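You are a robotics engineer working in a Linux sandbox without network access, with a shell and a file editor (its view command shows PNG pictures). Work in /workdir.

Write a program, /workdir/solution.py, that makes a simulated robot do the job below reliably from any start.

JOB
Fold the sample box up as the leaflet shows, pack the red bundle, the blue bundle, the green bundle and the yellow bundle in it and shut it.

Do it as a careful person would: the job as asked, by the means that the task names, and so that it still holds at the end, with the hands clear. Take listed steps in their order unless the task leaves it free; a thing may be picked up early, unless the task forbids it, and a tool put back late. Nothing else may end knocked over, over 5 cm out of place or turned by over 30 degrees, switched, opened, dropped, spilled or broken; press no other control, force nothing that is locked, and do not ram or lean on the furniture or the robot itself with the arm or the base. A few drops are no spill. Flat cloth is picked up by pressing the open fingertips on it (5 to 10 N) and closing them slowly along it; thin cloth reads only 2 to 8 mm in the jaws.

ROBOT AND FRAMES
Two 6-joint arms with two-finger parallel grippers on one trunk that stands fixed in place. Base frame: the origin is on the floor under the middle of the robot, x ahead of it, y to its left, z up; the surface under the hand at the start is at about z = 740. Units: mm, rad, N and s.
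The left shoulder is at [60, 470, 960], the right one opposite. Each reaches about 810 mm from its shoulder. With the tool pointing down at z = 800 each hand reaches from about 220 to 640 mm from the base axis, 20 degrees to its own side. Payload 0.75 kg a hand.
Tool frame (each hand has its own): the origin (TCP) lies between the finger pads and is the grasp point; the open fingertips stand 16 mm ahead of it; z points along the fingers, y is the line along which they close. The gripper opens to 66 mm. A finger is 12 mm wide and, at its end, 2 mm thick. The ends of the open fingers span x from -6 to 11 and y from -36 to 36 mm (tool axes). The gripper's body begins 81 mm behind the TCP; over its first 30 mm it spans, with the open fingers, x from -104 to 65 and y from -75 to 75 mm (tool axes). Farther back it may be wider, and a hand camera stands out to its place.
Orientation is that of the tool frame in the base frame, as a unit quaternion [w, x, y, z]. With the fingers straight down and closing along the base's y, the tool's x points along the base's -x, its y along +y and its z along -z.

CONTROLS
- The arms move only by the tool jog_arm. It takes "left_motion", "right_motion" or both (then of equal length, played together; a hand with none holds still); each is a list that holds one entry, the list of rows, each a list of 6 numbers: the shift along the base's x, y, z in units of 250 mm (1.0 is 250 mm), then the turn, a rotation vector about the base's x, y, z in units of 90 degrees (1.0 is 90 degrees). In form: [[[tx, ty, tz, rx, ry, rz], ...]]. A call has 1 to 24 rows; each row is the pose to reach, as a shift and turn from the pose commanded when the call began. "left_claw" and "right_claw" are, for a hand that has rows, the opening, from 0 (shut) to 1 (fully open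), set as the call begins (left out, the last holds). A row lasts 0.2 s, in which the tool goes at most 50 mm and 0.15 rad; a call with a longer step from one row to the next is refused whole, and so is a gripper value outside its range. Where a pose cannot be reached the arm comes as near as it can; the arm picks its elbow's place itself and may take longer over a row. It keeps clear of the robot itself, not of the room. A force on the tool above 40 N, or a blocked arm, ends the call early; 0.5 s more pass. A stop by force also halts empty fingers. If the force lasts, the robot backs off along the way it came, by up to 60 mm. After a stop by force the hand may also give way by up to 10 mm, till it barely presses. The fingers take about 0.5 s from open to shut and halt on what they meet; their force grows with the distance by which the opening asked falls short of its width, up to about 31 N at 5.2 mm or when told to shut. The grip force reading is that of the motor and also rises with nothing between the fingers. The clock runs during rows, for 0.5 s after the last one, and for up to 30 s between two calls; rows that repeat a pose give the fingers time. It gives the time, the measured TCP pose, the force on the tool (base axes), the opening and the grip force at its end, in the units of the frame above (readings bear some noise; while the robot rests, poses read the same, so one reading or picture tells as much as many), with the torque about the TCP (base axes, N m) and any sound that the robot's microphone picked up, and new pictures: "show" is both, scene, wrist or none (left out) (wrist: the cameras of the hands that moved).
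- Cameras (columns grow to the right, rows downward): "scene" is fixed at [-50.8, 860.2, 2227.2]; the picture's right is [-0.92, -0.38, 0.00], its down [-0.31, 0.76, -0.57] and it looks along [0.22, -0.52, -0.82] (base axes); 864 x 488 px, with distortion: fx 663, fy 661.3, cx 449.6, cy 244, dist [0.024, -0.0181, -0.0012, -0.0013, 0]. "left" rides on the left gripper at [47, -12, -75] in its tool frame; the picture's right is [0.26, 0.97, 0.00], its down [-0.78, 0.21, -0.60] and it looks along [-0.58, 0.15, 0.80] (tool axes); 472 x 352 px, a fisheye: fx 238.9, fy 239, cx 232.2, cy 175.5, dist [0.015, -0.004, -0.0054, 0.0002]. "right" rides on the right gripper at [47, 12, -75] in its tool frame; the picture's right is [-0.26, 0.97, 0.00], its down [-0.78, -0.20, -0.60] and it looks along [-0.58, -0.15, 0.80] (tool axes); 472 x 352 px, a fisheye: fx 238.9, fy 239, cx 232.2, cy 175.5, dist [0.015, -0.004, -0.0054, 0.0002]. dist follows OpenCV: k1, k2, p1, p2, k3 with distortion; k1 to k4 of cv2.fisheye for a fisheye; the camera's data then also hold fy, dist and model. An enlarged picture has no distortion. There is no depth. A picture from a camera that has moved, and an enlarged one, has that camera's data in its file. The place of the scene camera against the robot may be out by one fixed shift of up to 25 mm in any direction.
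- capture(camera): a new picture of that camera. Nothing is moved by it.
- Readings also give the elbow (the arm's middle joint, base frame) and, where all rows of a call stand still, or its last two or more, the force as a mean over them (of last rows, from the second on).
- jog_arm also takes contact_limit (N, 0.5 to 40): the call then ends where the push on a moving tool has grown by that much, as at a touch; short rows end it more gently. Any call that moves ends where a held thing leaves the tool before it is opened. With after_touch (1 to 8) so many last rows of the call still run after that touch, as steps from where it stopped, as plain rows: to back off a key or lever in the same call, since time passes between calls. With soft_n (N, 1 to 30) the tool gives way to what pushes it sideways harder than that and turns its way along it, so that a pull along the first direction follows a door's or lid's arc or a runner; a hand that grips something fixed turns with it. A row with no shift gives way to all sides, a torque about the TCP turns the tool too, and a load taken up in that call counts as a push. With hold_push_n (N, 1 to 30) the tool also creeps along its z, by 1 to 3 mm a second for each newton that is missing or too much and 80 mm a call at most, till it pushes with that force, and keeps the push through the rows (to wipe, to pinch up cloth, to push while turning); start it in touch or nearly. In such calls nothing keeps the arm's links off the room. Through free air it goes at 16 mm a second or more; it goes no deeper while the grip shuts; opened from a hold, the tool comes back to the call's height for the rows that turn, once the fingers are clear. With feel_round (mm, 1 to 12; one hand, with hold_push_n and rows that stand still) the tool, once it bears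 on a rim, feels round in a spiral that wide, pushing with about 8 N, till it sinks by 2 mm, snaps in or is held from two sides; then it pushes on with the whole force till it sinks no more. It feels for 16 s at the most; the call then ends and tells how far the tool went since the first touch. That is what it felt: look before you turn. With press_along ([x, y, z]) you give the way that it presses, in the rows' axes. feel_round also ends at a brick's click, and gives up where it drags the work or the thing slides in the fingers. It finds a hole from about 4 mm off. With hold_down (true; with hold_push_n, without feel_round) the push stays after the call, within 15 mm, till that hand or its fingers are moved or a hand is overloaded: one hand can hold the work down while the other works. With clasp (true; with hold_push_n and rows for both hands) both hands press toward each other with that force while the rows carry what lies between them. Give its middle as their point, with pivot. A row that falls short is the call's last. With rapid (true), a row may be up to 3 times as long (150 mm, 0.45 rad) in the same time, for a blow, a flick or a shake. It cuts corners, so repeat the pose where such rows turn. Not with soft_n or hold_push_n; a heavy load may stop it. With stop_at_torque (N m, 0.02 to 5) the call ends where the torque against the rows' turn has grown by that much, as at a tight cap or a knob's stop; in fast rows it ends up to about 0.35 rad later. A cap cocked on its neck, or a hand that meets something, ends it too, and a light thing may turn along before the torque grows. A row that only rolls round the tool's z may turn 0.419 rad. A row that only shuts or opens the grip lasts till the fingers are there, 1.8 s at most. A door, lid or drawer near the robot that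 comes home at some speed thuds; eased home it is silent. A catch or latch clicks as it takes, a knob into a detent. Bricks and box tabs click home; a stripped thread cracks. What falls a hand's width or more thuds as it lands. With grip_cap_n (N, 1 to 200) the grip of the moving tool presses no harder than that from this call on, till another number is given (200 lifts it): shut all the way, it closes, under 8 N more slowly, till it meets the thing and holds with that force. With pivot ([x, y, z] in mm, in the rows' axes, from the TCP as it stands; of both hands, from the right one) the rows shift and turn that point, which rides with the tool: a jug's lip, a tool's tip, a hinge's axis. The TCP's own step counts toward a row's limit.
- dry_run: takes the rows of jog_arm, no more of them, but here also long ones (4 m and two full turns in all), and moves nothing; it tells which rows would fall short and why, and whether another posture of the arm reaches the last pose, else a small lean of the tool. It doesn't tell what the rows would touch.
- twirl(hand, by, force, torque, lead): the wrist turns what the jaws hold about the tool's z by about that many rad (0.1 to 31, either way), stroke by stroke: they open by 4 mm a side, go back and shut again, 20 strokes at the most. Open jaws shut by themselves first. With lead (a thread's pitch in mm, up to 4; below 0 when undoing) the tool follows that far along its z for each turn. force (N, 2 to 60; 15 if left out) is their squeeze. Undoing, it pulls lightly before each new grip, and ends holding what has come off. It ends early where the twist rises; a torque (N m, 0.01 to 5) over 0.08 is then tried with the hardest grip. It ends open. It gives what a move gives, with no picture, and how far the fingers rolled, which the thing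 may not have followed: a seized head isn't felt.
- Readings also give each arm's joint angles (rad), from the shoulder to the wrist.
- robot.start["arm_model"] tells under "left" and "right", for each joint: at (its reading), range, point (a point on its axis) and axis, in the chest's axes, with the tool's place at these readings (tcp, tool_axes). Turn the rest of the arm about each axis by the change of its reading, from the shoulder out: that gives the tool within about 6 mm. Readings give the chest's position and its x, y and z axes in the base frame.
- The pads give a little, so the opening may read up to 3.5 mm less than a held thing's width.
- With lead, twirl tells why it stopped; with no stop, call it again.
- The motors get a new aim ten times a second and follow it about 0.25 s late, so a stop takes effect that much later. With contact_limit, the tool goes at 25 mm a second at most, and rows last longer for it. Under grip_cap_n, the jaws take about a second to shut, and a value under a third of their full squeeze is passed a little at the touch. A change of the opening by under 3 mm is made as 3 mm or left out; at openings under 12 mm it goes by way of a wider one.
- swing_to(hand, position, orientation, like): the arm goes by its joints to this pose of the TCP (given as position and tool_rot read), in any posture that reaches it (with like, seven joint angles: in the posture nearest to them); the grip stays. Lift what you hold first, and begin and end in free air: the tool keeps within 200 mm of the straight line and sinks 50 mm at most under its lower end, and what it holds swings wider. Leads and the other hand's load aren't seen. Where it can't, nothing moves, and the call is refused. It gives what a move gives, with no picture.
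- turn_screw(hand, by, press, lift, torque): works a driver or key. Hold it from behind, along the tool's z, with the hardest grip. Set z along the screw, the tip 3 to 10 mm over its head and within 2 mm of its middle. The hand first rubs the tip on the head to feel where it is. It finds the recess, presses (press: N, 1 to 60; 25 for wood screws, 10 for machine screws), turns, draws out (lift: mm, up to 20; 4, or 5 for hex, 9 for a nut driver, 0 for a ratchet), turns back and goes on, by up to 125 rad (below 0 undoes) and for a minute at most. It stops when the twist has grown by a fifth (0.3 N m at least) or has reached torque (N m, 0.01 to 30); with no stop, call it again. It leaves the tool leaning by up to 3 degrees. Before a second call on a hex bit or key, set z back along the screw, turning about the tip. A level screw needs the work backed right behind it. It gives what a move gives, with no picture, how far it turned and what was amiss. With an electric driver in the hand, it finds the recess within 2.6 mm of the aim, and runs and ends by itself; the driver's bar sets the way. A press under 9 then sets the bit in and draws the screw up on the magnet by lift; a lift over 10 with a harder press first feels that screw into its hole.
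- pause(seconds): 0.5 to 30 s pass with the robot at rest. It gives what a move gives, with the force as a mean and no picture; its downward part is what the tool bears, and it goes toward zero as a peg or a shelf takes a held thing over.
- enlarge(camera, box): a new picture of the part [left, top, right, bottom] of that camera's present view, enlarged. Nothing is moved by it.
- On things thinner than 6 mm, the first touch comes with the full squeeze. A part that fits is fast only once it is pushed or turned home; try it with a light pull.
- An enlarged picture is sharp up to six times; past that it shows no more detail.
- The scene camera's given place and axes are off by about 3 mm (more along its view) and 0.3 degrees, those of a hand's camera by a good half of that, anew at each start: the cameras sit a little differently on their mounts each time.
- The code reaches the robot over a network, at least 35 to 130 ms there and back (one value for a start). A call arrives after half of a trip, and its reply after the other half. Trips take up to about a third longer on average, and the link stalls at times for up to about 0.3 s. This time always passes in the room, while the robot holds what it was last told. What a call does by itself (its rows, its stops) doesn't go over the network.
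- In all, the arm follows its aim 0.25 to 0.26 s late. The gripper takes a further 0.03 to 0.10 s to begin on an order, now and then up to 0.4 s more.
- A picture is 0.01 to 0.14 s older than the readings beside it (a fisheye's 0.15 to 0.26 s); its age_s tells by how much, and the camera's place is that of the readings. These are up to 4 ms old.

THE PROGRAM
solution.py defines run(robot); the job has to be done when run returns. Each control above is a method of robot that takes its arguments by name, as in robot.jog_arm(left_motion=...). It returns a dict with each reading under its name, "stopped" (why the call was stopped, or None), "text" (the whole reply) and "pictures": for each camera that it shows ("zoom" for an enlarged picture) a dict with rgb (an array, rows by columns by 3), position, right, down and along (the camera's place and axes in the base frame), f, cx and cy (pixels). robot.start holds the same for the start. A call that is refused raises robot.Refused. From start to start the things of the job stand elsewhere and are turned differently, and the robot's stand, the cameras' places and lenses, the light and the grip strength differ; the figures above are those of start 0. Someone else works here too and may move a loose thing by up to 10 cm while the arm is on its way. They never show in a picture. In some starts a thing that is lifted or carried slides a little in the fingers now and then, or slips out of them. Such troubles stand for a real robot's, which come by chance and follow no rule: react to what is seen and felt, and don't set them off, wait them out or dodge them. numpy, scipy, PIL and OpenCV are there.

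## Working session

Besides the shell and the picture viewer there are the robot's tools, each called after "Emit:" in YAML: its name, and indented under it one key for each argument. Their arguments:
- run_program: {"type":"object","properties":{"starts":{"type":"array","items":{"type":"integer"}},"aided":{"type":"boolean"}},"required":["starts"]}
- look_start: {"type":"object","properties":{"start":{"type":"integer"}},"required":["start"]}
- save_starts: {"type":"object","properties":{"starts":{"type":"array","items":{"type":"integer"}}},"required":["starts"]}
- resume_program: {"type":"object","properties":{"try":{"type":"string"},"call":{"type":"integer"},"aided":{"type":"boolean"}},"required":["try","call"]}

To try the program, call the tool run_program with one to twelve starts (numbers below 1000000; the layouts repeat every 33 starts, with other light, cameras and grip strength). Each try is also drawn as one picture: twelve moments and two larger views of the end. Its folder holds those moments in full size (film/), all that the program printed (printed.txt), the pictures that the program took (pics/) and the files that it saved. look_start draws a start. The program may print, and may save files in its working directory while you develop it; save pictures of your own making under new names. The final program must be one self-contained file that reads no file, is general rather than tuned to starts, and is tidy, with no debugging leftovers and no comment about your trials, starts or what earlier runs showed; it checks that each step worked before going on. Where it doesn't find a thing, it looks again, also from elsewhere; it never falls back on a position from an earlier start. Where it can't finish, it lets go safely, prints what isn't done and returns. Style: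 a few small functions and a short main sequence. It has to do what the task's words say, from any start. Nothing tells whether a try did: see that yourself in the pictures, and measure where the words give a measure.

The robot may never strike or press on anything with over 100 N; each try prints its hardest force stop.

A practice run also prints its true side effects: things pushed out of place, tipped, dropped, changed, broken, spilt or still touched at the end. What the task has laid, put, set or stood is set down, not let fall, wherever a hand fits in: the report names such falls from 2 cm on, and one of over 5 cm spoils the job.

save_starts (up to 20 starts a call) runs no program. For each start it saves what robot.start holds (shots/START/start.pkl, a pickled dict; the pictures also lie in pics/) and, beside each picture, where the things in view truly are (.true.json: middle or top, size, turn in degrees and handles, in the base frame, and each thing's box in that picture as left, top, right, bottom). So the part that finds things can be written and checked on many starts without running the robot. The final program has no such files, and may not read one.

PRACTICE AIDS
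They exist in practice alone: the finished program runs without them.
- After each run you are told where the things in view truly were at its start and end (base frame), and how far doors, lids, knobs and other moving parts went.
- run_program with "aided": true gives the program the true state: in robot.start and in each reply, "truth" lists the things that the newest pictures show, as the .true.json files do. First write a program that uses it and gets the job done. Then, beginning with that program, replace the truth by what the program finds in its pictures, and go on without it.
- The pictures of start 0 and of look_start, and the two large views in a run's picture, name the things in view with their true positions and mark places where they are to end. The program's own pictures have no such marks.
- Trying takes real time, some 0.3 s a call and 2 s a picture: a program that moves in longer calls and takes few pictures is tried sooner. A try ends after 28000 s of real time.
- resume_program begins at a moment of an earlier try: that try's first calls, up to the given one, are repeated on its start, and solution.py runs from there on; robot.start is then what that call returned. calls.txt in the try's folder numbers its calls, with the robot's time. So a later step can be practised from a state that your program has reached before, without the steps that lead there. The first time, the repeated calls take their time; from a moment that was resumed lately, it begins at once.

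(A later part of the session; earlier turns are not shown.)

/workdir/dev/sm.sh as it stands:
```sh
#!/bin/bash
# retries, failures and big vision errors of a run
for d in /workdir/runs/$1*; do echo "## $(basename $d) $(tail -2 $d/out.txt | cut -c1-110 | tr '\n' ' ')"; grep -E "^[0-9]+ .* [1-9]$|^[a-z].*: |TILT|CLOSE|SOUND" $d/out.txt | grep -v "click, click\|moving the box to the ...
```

```bash
cd /workdir/src; ls -la; wc -l [1-6]_*.py; cat 1_*.py 2_*.py
```

```text
total 172
drwxr-xr-x  4 agent agent  4096 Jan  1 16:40 .
drwxr-xr-x 10 agent agent  4096 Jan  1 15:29 ..
-rw-r--r--  1 agent agent 10061 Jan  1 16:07 1_blank.py
-rw-r--r--  1 agent agent 11649 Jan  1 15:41 2_arms.py
-rw-r--r--  1 agent agent 15630 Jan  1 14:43 3_sight.py
-rw-r--r--  1 agent agent 23828 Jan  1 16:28 4_fold.py
-rw-r--r--  1 agent agent  8508 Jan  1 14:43 5_pack.py
-rw-r--r--  1 agent agent  7357 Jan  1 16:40 6_main.py
-rw-r--r--  1 agent agent 73207 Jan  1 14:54 final.py
drwxr-xr-x  2 agent agent  4096 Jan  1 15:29 v1
drwxr-xr-x  2 agent agent  4096 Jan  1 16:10 v2
  249 1_blank.py
  237 2_arms.py
  302 3_sight.py
  488 4_fold.py
  189 5_pack.py
  182 6_main.py
 1647 total
"""Fold the sample box up from its flat blank, pack the four bundles in it and shut it.

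Folded card springs back, so a panel is bent past its final angle and held there for a moment.
One hand holds the box down while the other folds. After each action the hand cameras measure
the box's place and creases, and the action is repeated until they show it done.

Lengths are in mm, forces in N and torques in N mm. The angles of creases, hands and bundles
are in degrees; those of joints and the box's heading are in rad.
"""
import copy
from collections import namedtuple
from contextlib import suppress

import cv2
import numpy as np
from numpy.linalg import norm
from scipy.spatial.transform import Rotation

TABLE = 740.0
UP = np.array([0.0, 0.0, 1.0])
DOWN = np.diag([-1.0, 1.0, -1.0])  # tool axes with the fingers down, closing along y
NO_PUSH = np.zeros(3)
OPEN = 66


class Failed(Exception):
    """Something that could not be carried through."""


# ---- Geometry ------------------------------------------------------------------------------------

def vec(*values):
    return np.array(values, float)


def unit(v):
    return np.asarray(v, float) / norm(v)


def dots(a, b):
    return (a * b).sum(-1, keepdims=True)


def rotation(vector):
    return Rotation.from_rotvec(vector).as_matrix()


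def rotvec(matrix):
    return Rotation.from_matrix(matrix).as_rotvec()


def turned(x=0, y=0, z=0):
    """The rotation by these degrees about z, then y, then x."""
    return Rotation.from_euler('XYZ', [x, y, z], degrees=True).as_matrix()


def inside(corners, points):
    """Which of the points lie within the polygon."""
    a = vec(*corners)
    b = np.roll(a, -1, 0)
    x, y = points[:, :1], points[:, 1:2]
    slope = (b[:, 0] - a[:, 0]) / (b[:, 1] - a[:, 1] + 1e-12)
    crossings = ((a[:, 1] > y) != (b[:, 1] > y)) & (x < a[:, 0] + slope * (y - a[:, 1]))
    return crossings.sum(1) % 2 == 1


# ---- The box -------------------------------------------------------------------------------------
# Its frame has the origin on the table under the middle of its base, x toward the robot and y
# toward the lid. A panel hangs from its parent at a crease, which bears the panel's name.

Panel = namedtuple('Panel', 'parent pivot outward corners')


def blank_panels():
    """The panels as they lie in the flat blank."""
    def lengthwise(parent, y, half):
        return Panel(parent, (0, y), (0, np.sign(y)), half + [(-u, v) for u, v in half[::-1]])

    def sideways(sign, parent, x, y, outward, corners):
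        return Panel(parent, (sign * x, y), outward, [(sign * u, v) for u, v in corners][::sign])

    panels = {
        'base': lengthwise(None, 0, [(96.5, -91.6), (96.5, 91.6)]),
        'front_wall': lengthwise('base', -91.6, [(98, -140.6), (98, -97), (96.5, -91.6)]),
        'wall_top': lengthwise('front_wall', -140.6, [(94, -147.5), (94, -140.6)]),
        'inner_wall': lengthwise('wall_top', -147.5, [
            (36, -194.3), (37, -197), (70, -197), (71, -194.3), (91, -194.3), (94, -147.5)]),
        'back_wall': lengthwise('base', 91.6, [(96.5, 91.6), (96.5, 140.6)]),
        'lid': lengthwise('back_wall', 140.6, [(92.6, 140.6), (92.6, 313.6)]),
        'flap': lengthwise('lid', 313.6, [(87.3, 313.6), (75.7, 354.3)]),
    }
    for where, sign in (('near', 1), ('far', -1)):
        side = f'{where}_side'
        panels[side] = sideways(sign, 'base', 96.5, 0, (sign, 0), [
            (96.5, -88.8), (145.8, -88.8), (145.8, 88.8), (96.5, 88.8)])
        panels[f'{where}_front_ear'] = sideways(sign, side, 122, -88.1, (0, -1), [
            (99.7, -148.3), (133.8, -148.3), (143.6, -128.5), (143.6, -88.8), (99.7, -88.8)])
        panels[f'{where}_back_ear'] = sideways(sign, side, 122, 88.1, (0, 1), [
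            (99.7, 88.8), (143.6, 88.8), (143.6, 125), (133.8, 144.7), (99.7, 144.7)])
        panels[f'{where}_wing'] = sideways(sign, 'lid', 92.1, 227, (sign, 0), [
            (92.6, 147.4), (101, 149), (109, 154), (117, 163), (124, 175), (133, 192), (133, 291),
            (92.6, 307.3)])
    return panels


PANELS = blank_panels()
NAMES = list(PANELS)
CREASES = NAMES[1:]
TAB_SLOTS = [[(35, -87.4), (35, -82.8), (71.5, -82.8), (71.5, -87.4)],
             [(-71.5, -87.4), (-71.5, -82.8), (-35, -82.8), (-35, -87.4)]]
DEPTH = dict(near_side=49.3, far_side=49.3, near_wing=41, far_wing=41, inner_wall=46.8, flap=40.7)
HALF_CARD = 1.5


def outward(name):
    """The way from a panel's crease to its edge in the flat blank."""
    return vec(*PANELS[name].outward, 0)


def children(name):
    return [child for child in CREASES if PANELS[child].parent == name]


def carried(name):
    """A panel and all that hang from it."""
    return [name] + [other for child in children(name) for other in carried(child)]


def panel_frames(angles):
    """For each panel, the rotation and shift that take it from the flat blank to its folded place."""
    frames = {'base': (np.eye(3), HALF_CARD * UP)}
    for name in CREASES:
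        axes, origin = frames[PANELS[name].parent]
        pivot = vec(*PANELS[name].pivot, 0)
        bend = rotation(np.cross(outward(name), UP) * np.radians(angles.get(name, 0)))
        frames[name] = axes @ bend, origin + axes @ (pivot - bend @ pivot)
    return frames


def panel_axes(angles, name, along):
    """A point of a panel's crease, the way from it to the panel's edge, and its inner normal."""
    x, y = PANELS[name].pivot
    axes, origin = panel_frames(angles)[name]
    crease = vec(along, y, 0) if outward(name)[1] else vec(x, along, 0)
    return axes @ crease + origin, axes @ outward(name), axes[:, 2]


def edge_samples(step=5):
    """Points along the panels' edges, as rows of: panel, x, y, outward normal, and the panel's
    parent where the edge is their crease, else -1."""
    def covers(name, point):
        return name is not None and inside(PANELS[name].corners, point[None])[0]

    samples = []
    for index, (name, panel) in enumerate(PANELS.items()):
        for corners in [panel.corners] + (TAB_SLOTS if name == 'base' else []):
            for a, b in zip(vec(*corners), np.roll(corners, -1, 0)):
                count = int(norm(b - a) / step + 0.06)
                out = unit(b - a)[::-1] * [1, -1]
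                for point in a + np.outer(np.arange(count) + 0.5, b - a) / max(count, 1):
                    beyond = point + 0.8 * out
                    parent = NAMES.index(panel.parent) if covers(panel.parent, beyond) else -1
                    if not any(covers(child, beyond) for child in children(name)):
                        samples.append((index, *point, *out, parent))
    return vec(*samples)


EDGES = edge_samples()
MOVED_BY = np.array([[name in carried(crease) for crease in CREASES] for name in NAMES])


def contours(angles, eye):
    """The box's contours as an eye sees them: panel, point, outward normal, tangent, and whether
    more card lies behind."""
    axes, origins = (vec(*part) for part in zip(*panel_frames(angles).values()))
    panel, parent = EDGES[:, [0, 5]].astype(int).T

    def folded(which, xy):
        return np.einsum('nij,nj->ni', axes[which, :, :2], xy)

    points = folded(panel, EDGES[:, 1:3]) + origins[panel]
    out, normal = folded(panel, EDGES[:, 3:5]), axes[panel, :, 2]
    tangent = np.cross(normal, out)
    across = np.cross(tangent, eye - points)
    across *= np.sign(dots(across, out)) / norm(across, axis=1, keepdims=True)
    points += HALF_CARD * np.where(parent[:, None] < 0, normal * np.sign(dots(across, normal)), across)
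    hidden = (parent >= 0) & (dots(across, folded(parent, EDGES[:, 3:5]))[:, 0] > -0.1)
    backed = np.zeros(len(points), bool)
    for index, name in enumerate(NAMES):
        start = (eye - origins[index]) @ axes[index]
        for margin in (0.7, 2.5):
            ray = (points + across * margin - origins[index]) @ axes[index] - start
            reach = (HALF_CARD * np.sign(start[2]) - start[2]) / (ray[:, 2] + 1e-9)
            hit = inside(PANELS[name].corners, start[:2] + ray[:, :2] * reach[:, None])
            hit &= (reach > 0) & (panel != index)
            hidden |= hit & (reach < 1.004)
            backed |= hit
    return [part[~hidden] for part in (panel, points, across, tangent, backed)]


class Box:
    """Where the box stands (x, y, heading) and how far each crease is folded.

    side is -1 where the lid points to the robot's left; the box's frame is then mirrored."""

    def __init__(self, place, side=1):
        self.side = side
        self.angles = dict.fromkeys(CREASES, 0.0)
        self.put(place)

    def put(self, place):
        self.place = vec(*place)
        self.origin = vec(*place[:2], TABLE)
        self.axes = rotation(UP * place[2]) * [self.side, 1, 1]

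    def copy(self, **angles):
        twin = Box(self.place, self.side)
        twin.angles = {**self.angles, **angles}
        return twin

    def world(self, points):
        return self.origin + points @ self.axes.T

    def local(self, points):
        return (points - self.origin) @ self.axes

    def at(self, point, axes, push=NO_PUSH):
        """A fingertip's pose and push, taken from the box's frame to the base frame."""
        return self.world(vec(*point)), self.axes @ axes * [1, self.side, 1], self.axes @ vec(*push)

    def gap_to(self, place):
        """The shift and the shortest turn that lead to another place."""
        x, y, turn = place - self.place
        return vec(x, y, (turn + np.pi) % (2 * np.pi) - np.pi)

    def polygons(self):
        """The corners of each panel, in the base frame."""
        return [self.world(vec(*PANELS[name].corners) @ axes[:, :2].T + origin)
                for name, (axes, origin) in panel_frames(self.angles).items()]

    def rim(self):
        """Points along the card's edges, in the base frame."""
        return np.vstack([self.world(EDGES[EDGES[:, 0] == index, 1:3] @ axes[:, :2].T + origin)
                          for index, (axes, origin) in enumerate(panel_frames(self.angles).values())])

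    def height(self):
        return self.rim()[:, 2].max() - TABLE


# ---- The arms ------------------------------------------------------------------------------------
# A pose is (point, axes) or (point, axes, push).

JOINTS = [0, 1, 3, 4, 5, 6]  # the readings that belong to real joints
TIP = 16.0  # from the TCP to the fingertips
STIFFNESS = vec(60, 200, 175, 60, 60, 15)  # N m per rad
FRICTION = vec(4, 11.5, 9, 3, 2.7, 5) / 1e3  # rad by which a joint trails its command
SAG = vec(0, 36, 31, 70, 70, 0) / 1e6  # rad per mm of lever under the hand's weight


class Arm:
    """One arm's kinematics, for a chosen point at its fingertips.

    offsets holds its calibration: six for the joints, three for the base, three for the camera.
    q is the posture as read, goal the one wanted, sent the one commanded."""

    def __init__(self, name, start):
        model, chest = start['arm_model'][name], UP * start['chest position'][2]
        self.name, self.sign = name, 1 if name == 'left' else -1
        self.q0, self.limits = vec(*model['at'])[JOINTS], vec(*model['range'])[JOINTS]
        self.pivots = vec(*model['point'])[JOINTS] + chest
        self.joint_axes = [unit(model['axis'][joint]) for joint in JOINTS]
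        self.axes0 = Rotation.from_matrix(vec(*model['tool_axes']).T).as_matrix()
        self.tip0 = vec(*model['tcp']) + chest + TIP * self.axes0[:, 2]
        self.shoulder = self.pivots[0][:2]
        self.offsets, self.point, self.trail = np.zeros(12), np.zeros(3), np.zeros(6)
        self.q = self.goal = self.sent = self.q0
        self.push, self.colour_cast, self.end = NO_PUSH, (0, 0), self.sign

    def read(self, reply):
        self.q = vec(*reply[f'{self.name}_joint angles'])[JOINTS]
        self.width, self.squeeze = reply[f'{self.name}_gripper_width'], reply[f'{self.name}_grasp_force']
        self.support = reply[f'{self.name}_contact_force'][2]

    def chain(self, q, point=(0, 0, 0)):
        """Position, axes and Jacobian of a point of the hand at these joint angles."""
        turn, shift, pivots, axes = np.eye(3), np.zeros(3), [], []
        for axis, pivot, angle in zip(self.joint_axes, self.pivots, q - self.q0):
            pivots.append(turn @ pivot + shift)
            axes.append(turn @ axis)
            x, y, z = axis
            skew = vec([0, -z, y], [z, 0, -x], [-y, x, 0])
            joint = np.eye(3) + np.sin(angle) * skew + (1 - np.cos(angle)) * skew @ skew
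            turn, shift = turn @ joint, shift + turn @ (pivot - joint @ pivot)
        position = turn @ (self.tip0 + self.axes0 @ point) + shift
        jacobian = np.hstack([np.cross(axes, position - vec(*pivots)), axes]).T
        return position, turn @ self.axes0, jacobian

    def pose(self, q):
        """Where the chosen point truly is at these joint readings."""
        position, axes, _ = self.chain(q + self.offsets[:6], self.point)
        return position + self.offsets[6:9], axes

    def tcp(self, q):
        """The TCP as the robot itself reckons it."""
        position, axes, _ = self.chain(q)
        return position - TIP * axes[:, 2], axes

    def twist(self):
        """How far the hand is twisted from the line to its shoulder."""
        return self.sign * np.degrees(self.goal[5])

    def solve(self, point, axes, q):
        """The joint readings near q for a true pose, and by how much they miss it."""
        weight = vec(1, 1, 1, 100, 100, 100)
        low, high = self.limits[:, 0] + [0.1, 0.1, 0.25, 0.1, 0.1, 0.05], self.limits[:, 1] - 0.05
        for _ in range(60):
            here, here_axes, jacobian = self.chain(q + self.offsets[:6], self.point)
            miss = np.r_[point - self.offsets[6:9] - here, rotvec(axes @ here_axes.T)] * weight
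            if norm(miss) < 0.05:
                break
            jacobian = jacobian * weight[:, None]
            step = np.linalg.solve(jacobian.T @ jacobian + 10 * np.eye(6), jacobian.T @ miss)
            q = np.clip(q + step * min(1, 0.3 / np.abs(step).max()), low, high)
        return q, norm(miss)

    def command(self, q, push=NO_PUSH):
        """Take q as the goal; gives what the soft joints must be told to stand there and push."""
        self.trail = np.clip(self.trail + (q - self.goal) / 0.002, -1, 1)
        self.goal, self.push = q, push
        _, axes, jacobian = self.chain(q)
        lever = jacobian[2] + np.cross(jacobian[3:].T, -130 * axes[:, 2])[:, 2]
        torque = self.chain(q, self.point)[2][:3].T @ push / 1000
        return q + SAG * lever + FRICTION * self.trail + torque / STIFFNESS

    def settle(self):
        """Take the arm's present posture as its goal."""
        self.goal, self.trail = self.q, np.zeros(6)
        self.sent = self.command(self.q)

    def camera(self, picture, q):
        """The true place and axes of the hand's camera for a picture taken at q."""
        position, axes, _ = self.chain(q, self.point)
        true_position, true_axes = self.pose(q)
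        error = true_axes @ axes.T
        eye = true_position + error @ (vec(*picture['position']) - position) + true_axes @ self.offsets[9:]
        given = vec(picture['right'], picture['down'], picture['along']).T
        return eye, error @ Rotation.from_matrix(given).as_matrix()


def interpolate(paths, step):
    """Cut the arms' lists of poses into equally many rows of at most step mm."""
    rows = {arm: [(*arm.pose(arm.goal), arm.push)] for arm in paths}
    for index in range(max(map(len, paths.values()))):
        legs = {}
        for arm, path in paths.items():
            point, axes, push = rows[arm][-1]
            to_point, to_axes, to_push = (*path[min(index, len(path) - 1)], NO_PUSH)[:3]
            legs[arm] = to_point - point, rotvec(to_axes @ axes.T), to_push - push
        count = 1 + int(max((norm(leg, axis=1) / [step, 0.09, 5]).max() for leg in legs.values()))
        for arm, (shift, turn, more) in legs.items():
            point, axes, push = rows[arm][-1]
            rows[arm] += [(point + shift * u, rotation(turn * u) @ axes, push + more * u)
                          for u in np.arange(1, count + 1) / count]
    return {arm: poses[1:] for arm, poses in rows.items()}


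def subdivide(commands):
    """Put in as many joint commands between these as keep each row within jog_arm's limits."""
    rows = {arm: [arm.sent] for arm in commands}
    for row in zip(*commands.values()):
        legs = [(*arm.tcp(rows[arm][-1]), *arm.tcp(q)) for arm, q in zip(commands, row)]
        parts = 1 + int(max(max(norm(to_point - point) / 47, norm(rotvec(to_axes @ axes.T)) / 0.14)
                            for point, axes, to_point, to_axes in legs))
        for arm, q in zip(commands, row):
            rows[arm] += list(np.linspace(rows[arm][-1], q, parts + 1)[1:])
    return {arm: postures[1:] for arm, postures in rows.items()}


class Rig:
    """Both arms, moved through poses in the base frame."""

    def __init__(self, robot):
        self.robot, self.clicks, self.jolted, self.holder = robot, 0, False, None
        self.arms = [Arm(name, robot.start) for name in ('left', 'right')]
        self.read(robot.start)

    def read(self, reply):
        self.reply = reply
        for arm in self.arms:
            arm.read(reply)

    def call(self, control, **args):
        """Use one of the robot's controls; a call that is refused, stopped or falls short fails."""
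        try:
            reply = getattr(self.robot, control)(**args)
        except self.robot.Refused as why:
            raise Failed(why) from why
        self.read(reply)
        heard = [line for line in reply['text'].splitlines() if line.startswith('heard')]
        self.clicks += sum(line.count('click') for line in heard)
        trouble = reply['stopped'] or [text for key, text in reply.items() if 'out of reach' in key]
        if trouble:
            self.jolted = True
            for arm in self.arms:
                arm.settle()
            raise Failed(trouble)

    def pause(self, seconds):
        self.call('pause', seconds=seconds)

    def swing(self, arm, point, axes):
        """Bring an arm through free air to a pose."""
        arm.goal = arm.q
        arm.sent = arm.command(arm.solve(point, axes, arm.q)[0])
        position, tool_axes = arm.tcp(arm.sent)
        x, y, z, w = Rotation.from_matrix(tool_axes).as_quat()
        self.call('swing_to', hand=arm.name, position=position.tolist(), orientation=[w, x, y, z],
                  like=np.insert(arm.sent, 2, 0).tolist())

    def resync(self):
        """A stop leaves the commanded poses unknown; a swing to where the hands are sets them anew."""
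        if self.jolted:
            for arm in self.arms:
                self.swing(arm, *arm.pose(arm.goal))
        self.jolted = False

    def move(self, paths, step=30, hold=0, slack=6, **options):
        """Lead each arm through its list of poses, step mm a row, then stand for hold rows."""
        plans = {}
        for arm, poses in interpolate(paths, step).items():
            q, plans[arm] = arm.goal, []
            for point, axes, push in poses:
                q, miss = arm.solve(point, axes, q)
                if miss > slack:
                    raise Failed(f'the {arm.name} arm cannot reach {point.round()}')
                plans[arm].append((q, push))
        self.play({arm: [arm.command(*row) for row in plan + plan[-1:] * hold]
                   for arm, plan in plans.items()}, **options)

    def play(self, commands, jaws=(), show='none', **options):
        """Send joint commands as rows of jog_arm; jaws gives openings in mm."""
        rows = subdivide(commands)
        count = max(map(len, rows.values()))
        for first in range(0, count, 24):
            args = dict(options, show=show if first + 24 >= count else 'none')
            for arm in rows:
                origin, origin_axes = arm.tcp(arm.sent)
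                part = rows[arm][first:first + 24]
                arm.sent = part[-1]
                args[f'{arm.name}_motion'] = [[
                    np.r_[(position - origin) / 250, rotvec(axes @ origin_axes.T) / (np.pi / 2)].tolist()
                    for position, axes in map(arm.tcp, part)]]
                if arm in jaws:
                    args[f'{arm.name}_claw'] = float(np.clip(jaws[arm] / OPEN, 0, 1))
            self.call('jog_arm', **args)

    def rise(self, arms, height=100):
        """Stop pushing and go straight up."""
        poses = {arm: arm.pose(arm.goal) for arm in arms}
        self.move({arm: [(point, axes), (vec(*point[:2], max(point[2], TABLE + height)), axes)]
                   for arm, (point, axes) in poses.items()}, step=20, slack=60)

    def unwind(self):
        """Roll a wrist that is twisted far round part of the way back."""
        for arm in self.arms:
            if abs(arm.goal[5]) > 1.8:
                self.play({arm: [arm.command(np.r_[arm.goal[:5], np.copysign(1.5, arm.goal[5])])]})

    def let_go(self):
        """Open both hands where they are and lift them clear, the one that holds the box down last."""
        for _ in range(3):
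            for arm in self.arms:
                arm.settle()
            with suppress(Failed):
                self.move({arm: [arm.pose(arm.q)] for arm in self.arms}, hold=2, slack=60,
                          jaws={arm: max(arm.width + 12, 30) for arm in self.arms})
                for arm in sorted(self.arms, key=lambda which: which is self.holder):
                    self.rise([arm])
                return

    def views(self, paths, **options):
        """Move, and give a view from each hand that moved."""
        self.move(paths, hold=2, show='wrist', **options)
        return [View(self.reply['pictures'][arm.name], arm) for arm in paths]
```

```bash
cd /workdir/dev2; ls -la; cat mk.sh; cat tail.py; cat sm.sh; cat sub.py
```

```text
total 32
drwxr-xr-x  2 agent agent 4096 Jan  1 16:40 .
drwxr-xr-x 10 agent agent 4096 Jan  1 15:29 ..
-rw-r--r--  1 agent agent  497 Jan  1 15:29 lg.py
-rwxr-xr-x  1 agent agent  410 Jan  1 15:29 mk.sh
-rwxr-xr-x  1 agent agent  459 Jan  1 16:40 sm.sh
-rw-r--r--  1 agent agent  262 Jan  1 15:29 sub.py
-rw-r--r--  1 agent agent 4303 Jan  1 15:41 tail.py
#!/bin/bash
# usage: mk.sh 'settings' [RUN:CALL]
cd /workdir/src; cat [1-6]_*.py ../dev2/tail.py > ../solution.py; echo "$1" >> ../solution.py
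[ -n "$2" ] && python3 - "$2" >> ../solution.py <<'Q'
import base64,sys,pickle,glob
r,n=sys.argv[1].split(':'); print('CK=%r'%base64.b64encode(pickle.load(open(glob.glob('../runs/%s*'%r)[0]+'/log.pkl','rb'))['states'][int(n)]))
Q
python3 -m py_compile ../solution.py


import builtins, pickle, base64, zlib, traceback
np.set_printoptions(precision=1, suppress=True, linewidth=200)
def print(*a):
    with open('out.txt','a') as f: builtins.print(*a,file=f)
SHORT={'right side':'near_side','left side':'far_side','right front ear':'near_front_ear','left front ear':'far_front_ear','right back ear':'near_back_ear','left back ear':'far_back_ear','front wall':'front_wall','wall top':'wall_top','inner wall':'inner_wall','back wall':'back_wall','lid':'lid','right lid wing':'near_wing','left lid wing':'far_wing','lid flap':'flap'}
NCALL=[0]; LOG=[]; STATES={}; FIRST=0; LAST=99; CK=None; EXP=None
def truth(job):
    T={}
    for t in job.reply.get('truth',[]):
        if t['name']=='sample box': T['box']=(t['centre'],t['yaw'],t['tilt'])
        n=SHORT.get(t['name'][11:])
        if n and job.box and job.box.side<0: n=n.replace('near','X').replace('far','near').replace('X','far')
        if n: T[n]=t['now']; T[n+'@']=t['centre']
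    return T
def state(g):
    d={k:v for k,v in vars(g).items() if k not in('robot','reply','views_of_box','arms','front','back','box','holder')}
    d['bundles']={k:tuple(v) for k,v in g.bundles.items()}
    return zlib.compress(pickle.dumps(dict(d=d,arms=[vars(a) for a in g.arms],box=vars(g.box),n=NCALL[0])))
def restore(robot):
    S=pickle.loads(zlib.decompress(base64.b64decode(CK))); g=Job.__new__(Job); vars(g).update(S['d']); g.holder=None; g.robot=robot; g.arms=[]; g.views_of_box=[]
    g.bundles={k:Bundle(*v) for k,v in g.bundles.items()}
    for v in S['arms']: a=Arm.__new__(Arm); vars(a).update(v); g.arms.append(a)
    g.box=Box.__new__(Box); vars(g.box).update(S['box']); g.front,g.back=g.arms[::g.box.side]; g.read(robot.start); NCALL[0]=S['n']
    return g
PARTS=[((-25,25),(-75,75),(-115,-90)),((40,62),(-35,35),(-108,-88)),((-117,-45),(-21,21),(-152,-112)),((-30,30),(-40,40),(-215,-115)),((-12,15),(-45,45),(-90,-45))]
PTS=np.array([[x,y,z] for b in PARTS for x in np.linspace(*b[0],4) for y in np.linspace(*b[1],7) for z in np.linspace(*b[2],4)])
def clearance(g):
    F=[]
    for a in g.arms:
        p,R=a.pose(a.q); F.append((p-R@a.point,R))
    best=1e9
    for (p,R),(q,Q) in(F,F[::-1]):
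        X=(PTS@R.T+p-q)@Q
        for b in PARTS:
            b=np.array(b); best=min(best,norm(X-np.clip(X,b[:,0],b[:,1]),axis=1).min())
    return best
_call=Rig.call
def _c(self,name,**k):
    err=None
    try: _call(self,name,**k)
    except Failed as e: err=e
    r=self.reply; NCALL[0]+=1; s=''
    if self.box and name=='jog_arm':
        for a in self.arms:
            if a.name+'_motion' in k:
                p=a.pose(a.q)[0]; B=self.box.axes
                s+='%s %.0f,%.0f,%.0f e %.0f,%.0f,%.0f F %.0f,%.0f,%.0f w%.0f  '%(a.name[0],*self.box.local(p),*((p-a.pose(a.goal)[0])@B),*(vec(*r[a.name+'_contact_force'])@B),a.width)
        if clearance(self)<5: print('   CLOSE',NCALL[0],round(clearance(self)))
    LOG.append((NCALL[0],name,s,truth(self)))
    snd=[l for l in r.get('text','').split('\n') if l.startswith('heard')]
    if snd: print('   SOUND',NCALL[0],snd)
    if err: raise err
Rig.call=_c
_look=Job.look; LOOKS=[]
def _l(job,focus=60,guesses=({},),**ranges):
    before=job.box.copy()
    _look(job,focus,guesses,**ranges)
    box=job.box; T={}
    for l in LOG[-3:]: T.update(l[3])
    s='   look %d %.0f,%.0f,%.1f'%(NCALL[0],*box.place[:2],np.degrees(box.place[2])%360)
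    if 'box' in T: s+=' d(%.1f,%.1f,%.1f)'%(*(box.place[:2]-T['box'][0][:2]),(np.degrees(box.place[2])-T['box'][1]+180)%360-180)+(' TILT %d'%T['box'][2] if T['box'][2]>1 else '')
    for n in CREASES:
        if n in ranges or abs(T.get(n,box.angles[n])-box.angles[n])>6: s+=' %s=%.0f'%(n,box.angles[n])+('/%.0f'%T[n] if n in T else '')
    print(s); STATES[NCALL[0]]=state(job)
Job.look=_l
def run(robot):
    job=restore(robot) if CK else Job(robot)
    try:
        if CK: job.look()
        if EXP: return EXP(job)
        for name,step in list(STEPS.items())[FIRST:LAST]:
            print('STEP',name,NCALL[0]); step(job)
        builtins.print('ok',NCALL[0])
    except Failed as why:
        job.let_go(); print('FAILED',why); builtins.print('FAILED',why)
    except Exception:
        builtins.print(traceback.format_exc())
    finally:
        pickle.dump(dict(log=LOG,states=STATES),open('log.pkl','wb'))
#!/bin/bash
for d in /workdir/runs/$1_*; do echo "== $(basename $d): $(cat $d/printed.txt | tail -1 | cut -c1-100)"; sed -n "/STEP $2/,/STEP $3/p" $d/out.txt | grep -v '^STEP' | sed -E 's/^ +look ([0-9]+) [^ ]+ (d\([^)]*\))?/\1/; s/back_wall/bw/g; s/front_wall/fw/g; s/_wing/W/g; s/inner_wall/iw/g; s/wall_top/wt/g; s/ [a-z]+_[a-z]+_ear=[^ ]+//g; s/Trouble in trying to //; s/\(the readings.*//; s/; the commanded.*//; s/heard: //' | tr '\n' '|' ; echo; done
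def sub(f,a,b,n=1):
    s=open(f).read(); assert s.count(a)>=1,(f,a); open(f,'w').write(s.replace(a,b) if n==0 else s.replace(a,b,n))
def block(f,a,b,new):
    s=open(f).read(); i=s.index(a); j=s.index(b,i+1) if b else len(s); open(f,'w').write(s[:i]+new+s[j:])
```

```bash
cd /workdir/src; cat 3_*.py
```

```text
# ---- Sight ---------------------------------------------------------------------------------------

CELL, FINE_CELL = 5.0, 2.0
GRID, FINE_GRID = (
    np.stack(np.meshgrid(np.arange(0, 900, cell), np.arange(-800, 800, cell), indexing='ij'), -1)
    for cell in (CELL, FINE_CELL))
BANDS = {  # in the order of packing
    'red': lambda hue, warmth: (hue > 0.45) & (hue - warmth > 0.35),
    'blue': lambda hue, warmth: warmth < -0.13,
    'green': lambda hue, warmth: (hue < -0.27) & (warmth - hue > 0.72),
    'yellow': lambda hue, warmth: (warmth > 0.62) & (hue > -0.15),
}
Bundle = namedtuple('Bundle', 'xy axis distance')
Profiles = namedtuple('Profiles', 'panel points pixels out rate backed')


def sample(image, pixels):
    pixels = pixels.astype(np.float32)
    return cv2.remap(image, pixels[..., 0], pixels[..., 1], cv2.INTER_LINEAR)


def fill(image, pixels):
    cv2.fillPoly(image, [(pixels * 8).astype(np.int32)], 1, shift=3)


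def widened(cells, by):
    """The cells of GRID within that distance of the given ones."""
    return cv2.distanceTransform((~cells).astype(np.uint8), cv2.DIST_L2, 5) * CELL <= by


class View:
    """A hand camera's picture, with the camera's place and axes.

    hue is log(red / green) and warmth log(green / blue), both balanced on the green mat."""

    def __init__(self, picture, arm):
        self.picture, self.arm, self.q = picture, arm, arm.q
        self.eye, self.axes = arm.camera(picture, arm.q)
        self.log = np.log(cv2.GaussianBlur(picture['rgb'].astype(np.float32), (0, 0), 0.7) + 8)
        hue, warmth = self.log[..., 0] - self.log[..., 1], self.log[..., 1] - self.log[..., 2]
        green = (warmth - hue > 0.33) & (self.log[..., 1] > 3.8)
        if green.mean() > 0.04:
            arm.colour_cast = np.median(hue[green]) + 0.19, np.median(warmth[green]) - 0.24
        self.hue, self.warmth = hue - np.float32(arm.colour_cast[0]), warmth - np.float32(arm.colour_cast[1])
        self.card = ((self.hue > 0.05) & (self.warmth > 0.17)).astype(np.float32)
        self.mat = ((self.hue < -0.08) & (self.warmth > 0.1)).astype(np.float32)

    def project(self, points):
        """The pixels of base-frame points, through the fisheye lens."""
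        lens, rays = self.picture, (points - self.eye) @ self.axes
        radius = np.hypot(rays[..., 0], rays[..., 1])
        angle = np.arctan2(radius, rays[..., 2])
        bent = angle * np.polyval([*lens['dist'][::-1], 1], np.minimum(angle ** 2, 1.7))
        scale = bent / np.maximum(radius, 1e-9)
        return rays[..., :2] * scale[..., None] * [lens['f'], lens['fy']] + [lens['cx'], lens['cy']]

    def from_above(self, image, grid=GRID, height=0.0):
        """The image laid on a grid over the table, for things at that height."""
        return sample(image, self.project(np.dstack([grid, np.full(grid.shape[:2], TABLE + height)])))

    def profiles(self, box):
        """The box's contours in this picture. out leads away from each in the picture, and rate
        tells how far a contour shifts that way as its point moves."""
        panel, points, across, tangent, backed = contours(box.angles, box.local(self.eye))
        points = box.world(points)
        pixels = self.project(points)
        gradient = np.stack([self.project(points + step) - pixels for step in np.eye(3)], -1)
        along, away = (np.einsum('nij,nj->ni', gradient, way @ box.axes.T) for way in (tangent, across))
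        out = along[:, ::-1] * [1, -1] / norm(along, axis=1, keepdims=True)
        out *= np.sign(dots(out, away))
        rate = np.einsum('ni,nij->nj', out, gradient)
        framed = ((pixels > 3) & (pixels < vec(*self.hue.shape[::-1]) - 4)).all(1)
        seen = framed & (norm(along, axis=1) > 0.2)
        return Profiles(*(part[seen] for part in (panel, points, pixels, out, rate, backed)))

    def rim_offsets(self, profiles, reach):
        """How many pixels out from each contour the card gives way to mat; nan where it does not."""
        steps = np.arange(-reach - 2, reach + 2.1, 0.5)
        hue = sample(self.hue, profiles.pixels[:, None] + profiles.out[:, None] * steps[:, None])
        slope, steps = hue[:, 3:-5] - hue[:, 5:-3], steps[4:-4]
        score = np.where((hue[:, :-8] > 0.05) & (hue[:, 8:] < -0.07), slope, 0)
        score = score * np.exp(-(steps / reach) ** 2)
        rows, best = np.arange(len(score)), score.argmax(1).clip(1, len(steps) - 2)
        before, peak, after = (slope[rows, best + shift] for shift in (-1, 0, 1))
        fraction = np.clip(0.5 * (before - after) / (before - 2 * peak + after - 1e-9), -1, 1)
        return np.where(score[rows, best] > 0.015, steps[best] + 0.5 * fraction, np.nan)


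def shadow(box, eye=1e6 * UP):
    """The cells of GRID that the box hides from an eye."""
    image = np.zeros(GRID.shape[:2], np.uint8)
    for corners in box.polygons():
        cast = eye + (corners - eye) * (eye[2] - TABLE) / np.maximum(eye[2] - corners[:, 2:], 20)
        fill(image, (cast[:, :2] - GRID[0, 0])[:, ::-1] / CELL)
    return image


def likeness(box, views):
    """How much more card than mat the pictures show where the box would be."""
    total = 0
    for view in views:
        covered = np.zeros(view.card.shape, np.uint8)
        for corners in box.polygons():
            border = np.hstack(np.linspace(corners, np.roll(corners, -1, 0), 8)).reshape(-1, 3)
            fill(covered, view.project(border))
        total += ((view.card - view.mat) * covered).sum()
    return total


def search(views, box, turns, span):
    """Move the box, by up to span and by one of the turns, to where it best matches the card seen."""
    start, margin, candidates = box.place, int(span / CELL), []
    maps = [np.pad(view.from_above(view.card - view.mat), margin) for view in views]
    for turn in np.radians(turns):
        box.put(start + [0, 0, turn])
        score = 0
        for view, seen in zip(views, maps):
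            shape = shadow(box, view.eye)
            template = 2 * shape.astype(np.float32) - cv2.dilate(shape, np.ones((13, 13)))
            score = score + cv2.matchTemplate(seen, template, cv2.TM_CCORR)
        shift = (vec(*np.unravel_index(score.argmax(), score.shape)) - margin) * CELL
        candidates.append((score.max(), start + [*shift, turn]))
    box.put(max(candidates, key=lambda candidate: candidate[0])[1])


def rim_equations(views, box, reach):
    """How many pixels the card's rim lies off the box's contours, and how that changes with the
    unknowns: 3 for the box's place, one for each of the 14 creases and 6 for each camera."""
    frames = [panel_axes(box.angles, name, 0) for name in CREASES]
    pivots = box.world(vec(*[crease for crease, _, _ in frames]))
    hinges = box.side * vec(*[np.cross(way, normal) for _, way, normal in frames]) @ box.axes.T
    rates, misses = [], []
    for index, view in enumerate(views):
        seen = view.profiles(box)
        if not len(seen.points):
            continue
        rows = np.zeros((len(seen.points), 17 + 6 * len(views)))
        rows[:, :3] = np.c_[seen.rate[:, :2], np.cross(seen.points - box.origin, seen.rate)[:, 2]]
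        swing = np.cross(hinges, seen.points[:, None] - pivots)
        rows[:, 3:17] = (swing * seen.rate[:, None]).sum(2) * MOVED_BY[seen.panel]
        rows[:, 17 + 6 * index:][:, :6] = -np.c_[seen.rate, np.cross(seen.points - view.eye, seen.rate)]
        offsets = view.rim_offsets(seen, reach)
        use = ~seen.backed & np.isfinite(offsets)
        rates += list(rows[use])
        misses += list(offsets[use])
    return vec(*rates), vec(*misses)


def fit(views, box, box_play, crease_play, camera_play, reaches):
    """Fit the box's place, its creases and the cameras to the card's rim on the mat, each within
    its play. Gives the misses in pixels and the information matrix."""
    play = np.r_[box_play, box_play, box_play / 150,
                 np.radians([crease_play.get(name, 0.01) for name in CREASES]),
                 np.tile(np.repeat([camera_play, camera_play / 250], 3), len(views))]
    prior, moved = np.diag(play ** -2.0), np.zeros(len(play))
    for reach in reaches:
        rates, misses = rim_equations(views, box, reach)
        if len(misses) < 10:
            return np.zeros(0), prior
        step, noise = np.zeros(len(play)), max(reach / 4, 0.6)
        for tolerance in noise * vec(3, 1, 1, 1, 1):
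            weighted = rates.T / (noise * (1 + ((misses - rates @ step) / tolerance) ** 2)) ** 2
            information = weighted @ rates + prior
            step = np.linalg.solve(information, weighted @ misses - prior @ moved)
        moved += step
        box.put(box.place + step[:3])
        for name, turn in zip(CREASES, np.degrees(step[3:17])):
            box.angles[name] += turn
        for view, change in zip(views, step[17:].reshape(-1, 6)):
            view.eye, view.axes = view.eye + change[:3], rotation(change[3:]) @ view.axes
    return np.abs(misses - rates @ step), information


def evidence(views, box, crease):
    """How well the pictures bear out the edges of the panels that hang from a crease."""
    total = 0
    for view in views:
        seen = view.profiles(box)
        use = MOVED_BY[seen.panel, CREASES.index(crease)]
        if use.any():
            across = seen.pixels[use, None] + seen.out[use, None] * vec(-4, -1.5, 1.5, 4)[:, None]
            card, mat, shade = (sample(image, across) for image in (view.card, view.mat, view.log[..., 1]))
            on_mat = card[:, 0] * (mat[:, 3] - card[:, 3]) + 0.5 * card[:, 1] * mat[:, 2]
            contrast = np.minimum(np.abs(shade[:, 1] - shade[:, 2]) / 0.08, 1)
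            on_card = card[:, 0] * card[:, 3] * (contrast - 0.3)
            total += (np.where(seen.backed[use], on_card, on_mat) - mat[:, 0]).sum()
    return total


def scan(views, box, crease, low, high):
    """Set a crease to the angle in that range that the pictures bear out best."""
    def score(angle):
        return evidence(views, box.copy(**{crease: angle}), crease)

    rough = max(np.arange(low, high + 1, 3.0), key=score)
    box.angles[crease] = max(rough + np.arange(-2, 3), key=score)


def track(views, box, ranges):
    """Bring a guess at the box up to date with the views. Gives it, and the views as they fit it."""
    start, views, fits = box.place, [copy.copy(view) for view in views], []
    for look_around in (False, True):
        box.put(start)
        if look_around:
            search(views, box, range(-30, 31, 5), 130)
        misses, _ = fit(views, box, 20, {}, 0.01, (20, 14, 10, 7, 5))
        fits.append(((misses < 1.5).sum(), box.place))
    box.put(max(fits, key=lambda found: found[0])[1])
    for crease in [*ranges, *list(ranges)[:-1]]:
        scan(views, box, crease, *ranges[crease])
    fit(views, box, 10, {name: 5 if name in ranges else 1.5 for name in CREASES}, 1, (5, 4, 3, 3))
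    return box, views


def band_shapes(band):
    """The middle, long axis and area of each patch of a colour that has the size of a band."""
    band = cv2.morphologyEx(band.astype(np.uint8), cv2.MORPH_OPEN, np.ones((3, 3)))
    count, groups = cv2.connectedComponents(cv2.dilate(band, np.ones((27, 27))))
    for group in range(1, count):
        middle, size, turn = cv2.minAreaRect(FINE_GRID[(groups == group) & (band > 0)].astype(np.float32))
        if 14 < min(size) < 45 and 50 < max(size) < 105:
            yield vec(*middle), turn + 90 * (size[0] < size[1]), size[0] * size[1]


def bundles_in(view, height=22.0):
    """The bundles in a view, by colour: bands that have cork on both sides."""
    channels = np.dstack([view.hue, view.warmth, view.log.max(-1)])
    hue, warmth, light = view.from_above(channels, FINE_GRID, height).transpose(2, 0, 1)
    cork = ((hue > -0.04) & (warmth > 0.05) & (light > 3.7)).astype(np.float32)
    beside = vec(*[(x, y) for x in (-24, 0, 24) for y in (-19, -16, 16, 19)])
    found = {}
    for colour, is_band in BANDS.items():
        best = 0.3
        for xy, axis, area in band_shapes(is_band(hue, warmth) & (light > 3.9)):
            cells = (xy + beside @ turned(z=axis)[:2, :2].T - FINE_GRID[0, 0]) / FINE_CELL
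            score = sample(cork, cells[None, :, ::-1]).mean() - abs(np.log(area / 1600)) / 3
            if score > best:
                best, found[colour] = score, Bundle(xy, axis, norm(view.eye - [*xy, TABLE + height]))
    return found


# ---- Calibration ---------------------------------------------------------------------------------

SIGHTS = [  # x, y to the hand's own side, height, turn, tilt and nod of each hand
    (400, 130, 180, 90, 0, 0), (330, 130, 100, 60, 10, -15), (480, 130, 90, 100, 20, 10),
    (420, 150, 80, 80, -15, 0), (330, 140, 90, 20, 0, 10), (460, 170, 110, 130, 10, -10),
    (380, 120, 60, 90, 25, 0)]
OFFSET_PLAY = vec(0.012, 0.012, 0.015, 0.025, 0.025, 0.06, 3, 3, 3, 1.5, 1.5, 1.5)
Sighting = namedtuple('Sighting', 'support view blank weights')


def sighting(view, guess, turns, span):
    """Where a camera stands against the flat blank, and how many rim points support that."""
    view, blank = View(view.picture, view.arm), Box(guess)
    search([view], blank, turns, span)
    misses, information = fit([view], blank, 0.01, {}, 20, (30, 20, 14, 10, 7, 5, 3, 3))
    spread = np.linalg.inv(information)[17:, 17:] + np.diag(np.repeat([0.4, 0.002], 3) ** 2)
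    return Sighting((misses < 1).sum(), view, blank, np.linalg.cholesky(np.linalg.inv(spread)).T)


def reconcile(arms, sightings, place):
    """Set the arms' offsets so that all sightings agree. Gives the blank's place and the worst miss."""
    def misses(unknowns):
        box, rows = Box(unknowns[24:]), []
        for arm, offsets in zip(arms, unknowns[:24].reshape(2, 12)):
            arm.offsets = offsets
            rows.append(offsets / OFFSET_PLAY)
        for _, view, blank, weights in sightings:
            eye, axes = view.arm.camera(view.picture, view.q)
            turn = rotvec(blank.axes @ box.axes.T @ axes @ view.axes.T)
            rows.append(weights @ np.r_[blank.world(box.local(eye)) - view.eye, turn])
        return np.concatenate(rows)

    unknowns = np.r_[arms[0].offsets, arms[1].offsets, place]
    for _ in range(3):
        miss = misses(unknowns)
        rates = vec(*[(misses(unknowns + step) - miss) / 1e-4 for step in np.eye(27) * 1e-4]).T
        unknowns = unknowns - np.linalg.lstsq(rates, miss, rcond=None)[0]
    return unknowns[24:], norm(misses(unknowns)[24:].reshape(-1, 6), axis=1).max()


def calibrate(rig, ahead):
    """Find the flat blank, and learn from views of it where the hands truly are. Gives its place,
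    or None where the views are too few or disagree."""
    sightings, place, middle = [], None, 0
    for x, y, z, turn, tilt, nod in SIGHTS:
        poses = {arm: [(vec(x + ahead, middle + arm.sign * y, TABLE + z),
                        turned(-arm.sign * tilt, nod, -arm.sign * turn) @ DOWN)] for arm in rig.arms}
        views = rig.views(poses, jaws=dict.fromkeys(poses, OPEN))
        if place is None:
            first = [sighting(view, (400, 0, heading), range(-90, 90, 6), 250)
                     for view in views for heading in (0, np.pi)]
            blank = max(first, key=lambda found: found.support).blank
            place, middle = blank.place, np.clip(blank.world(vec(0, 80, 0))[1], -40, 40)
        new = [sighting(view, place, range(-8, 9, 4), 60) for view in views]
        sightings += [found for found in new if found.support > 60]
        if not sightings:
            return None
        place, worst = reconcile(rig.arms, sightings, place)
    return place if len(sightings) >= 10 and worst < 25 else None
```

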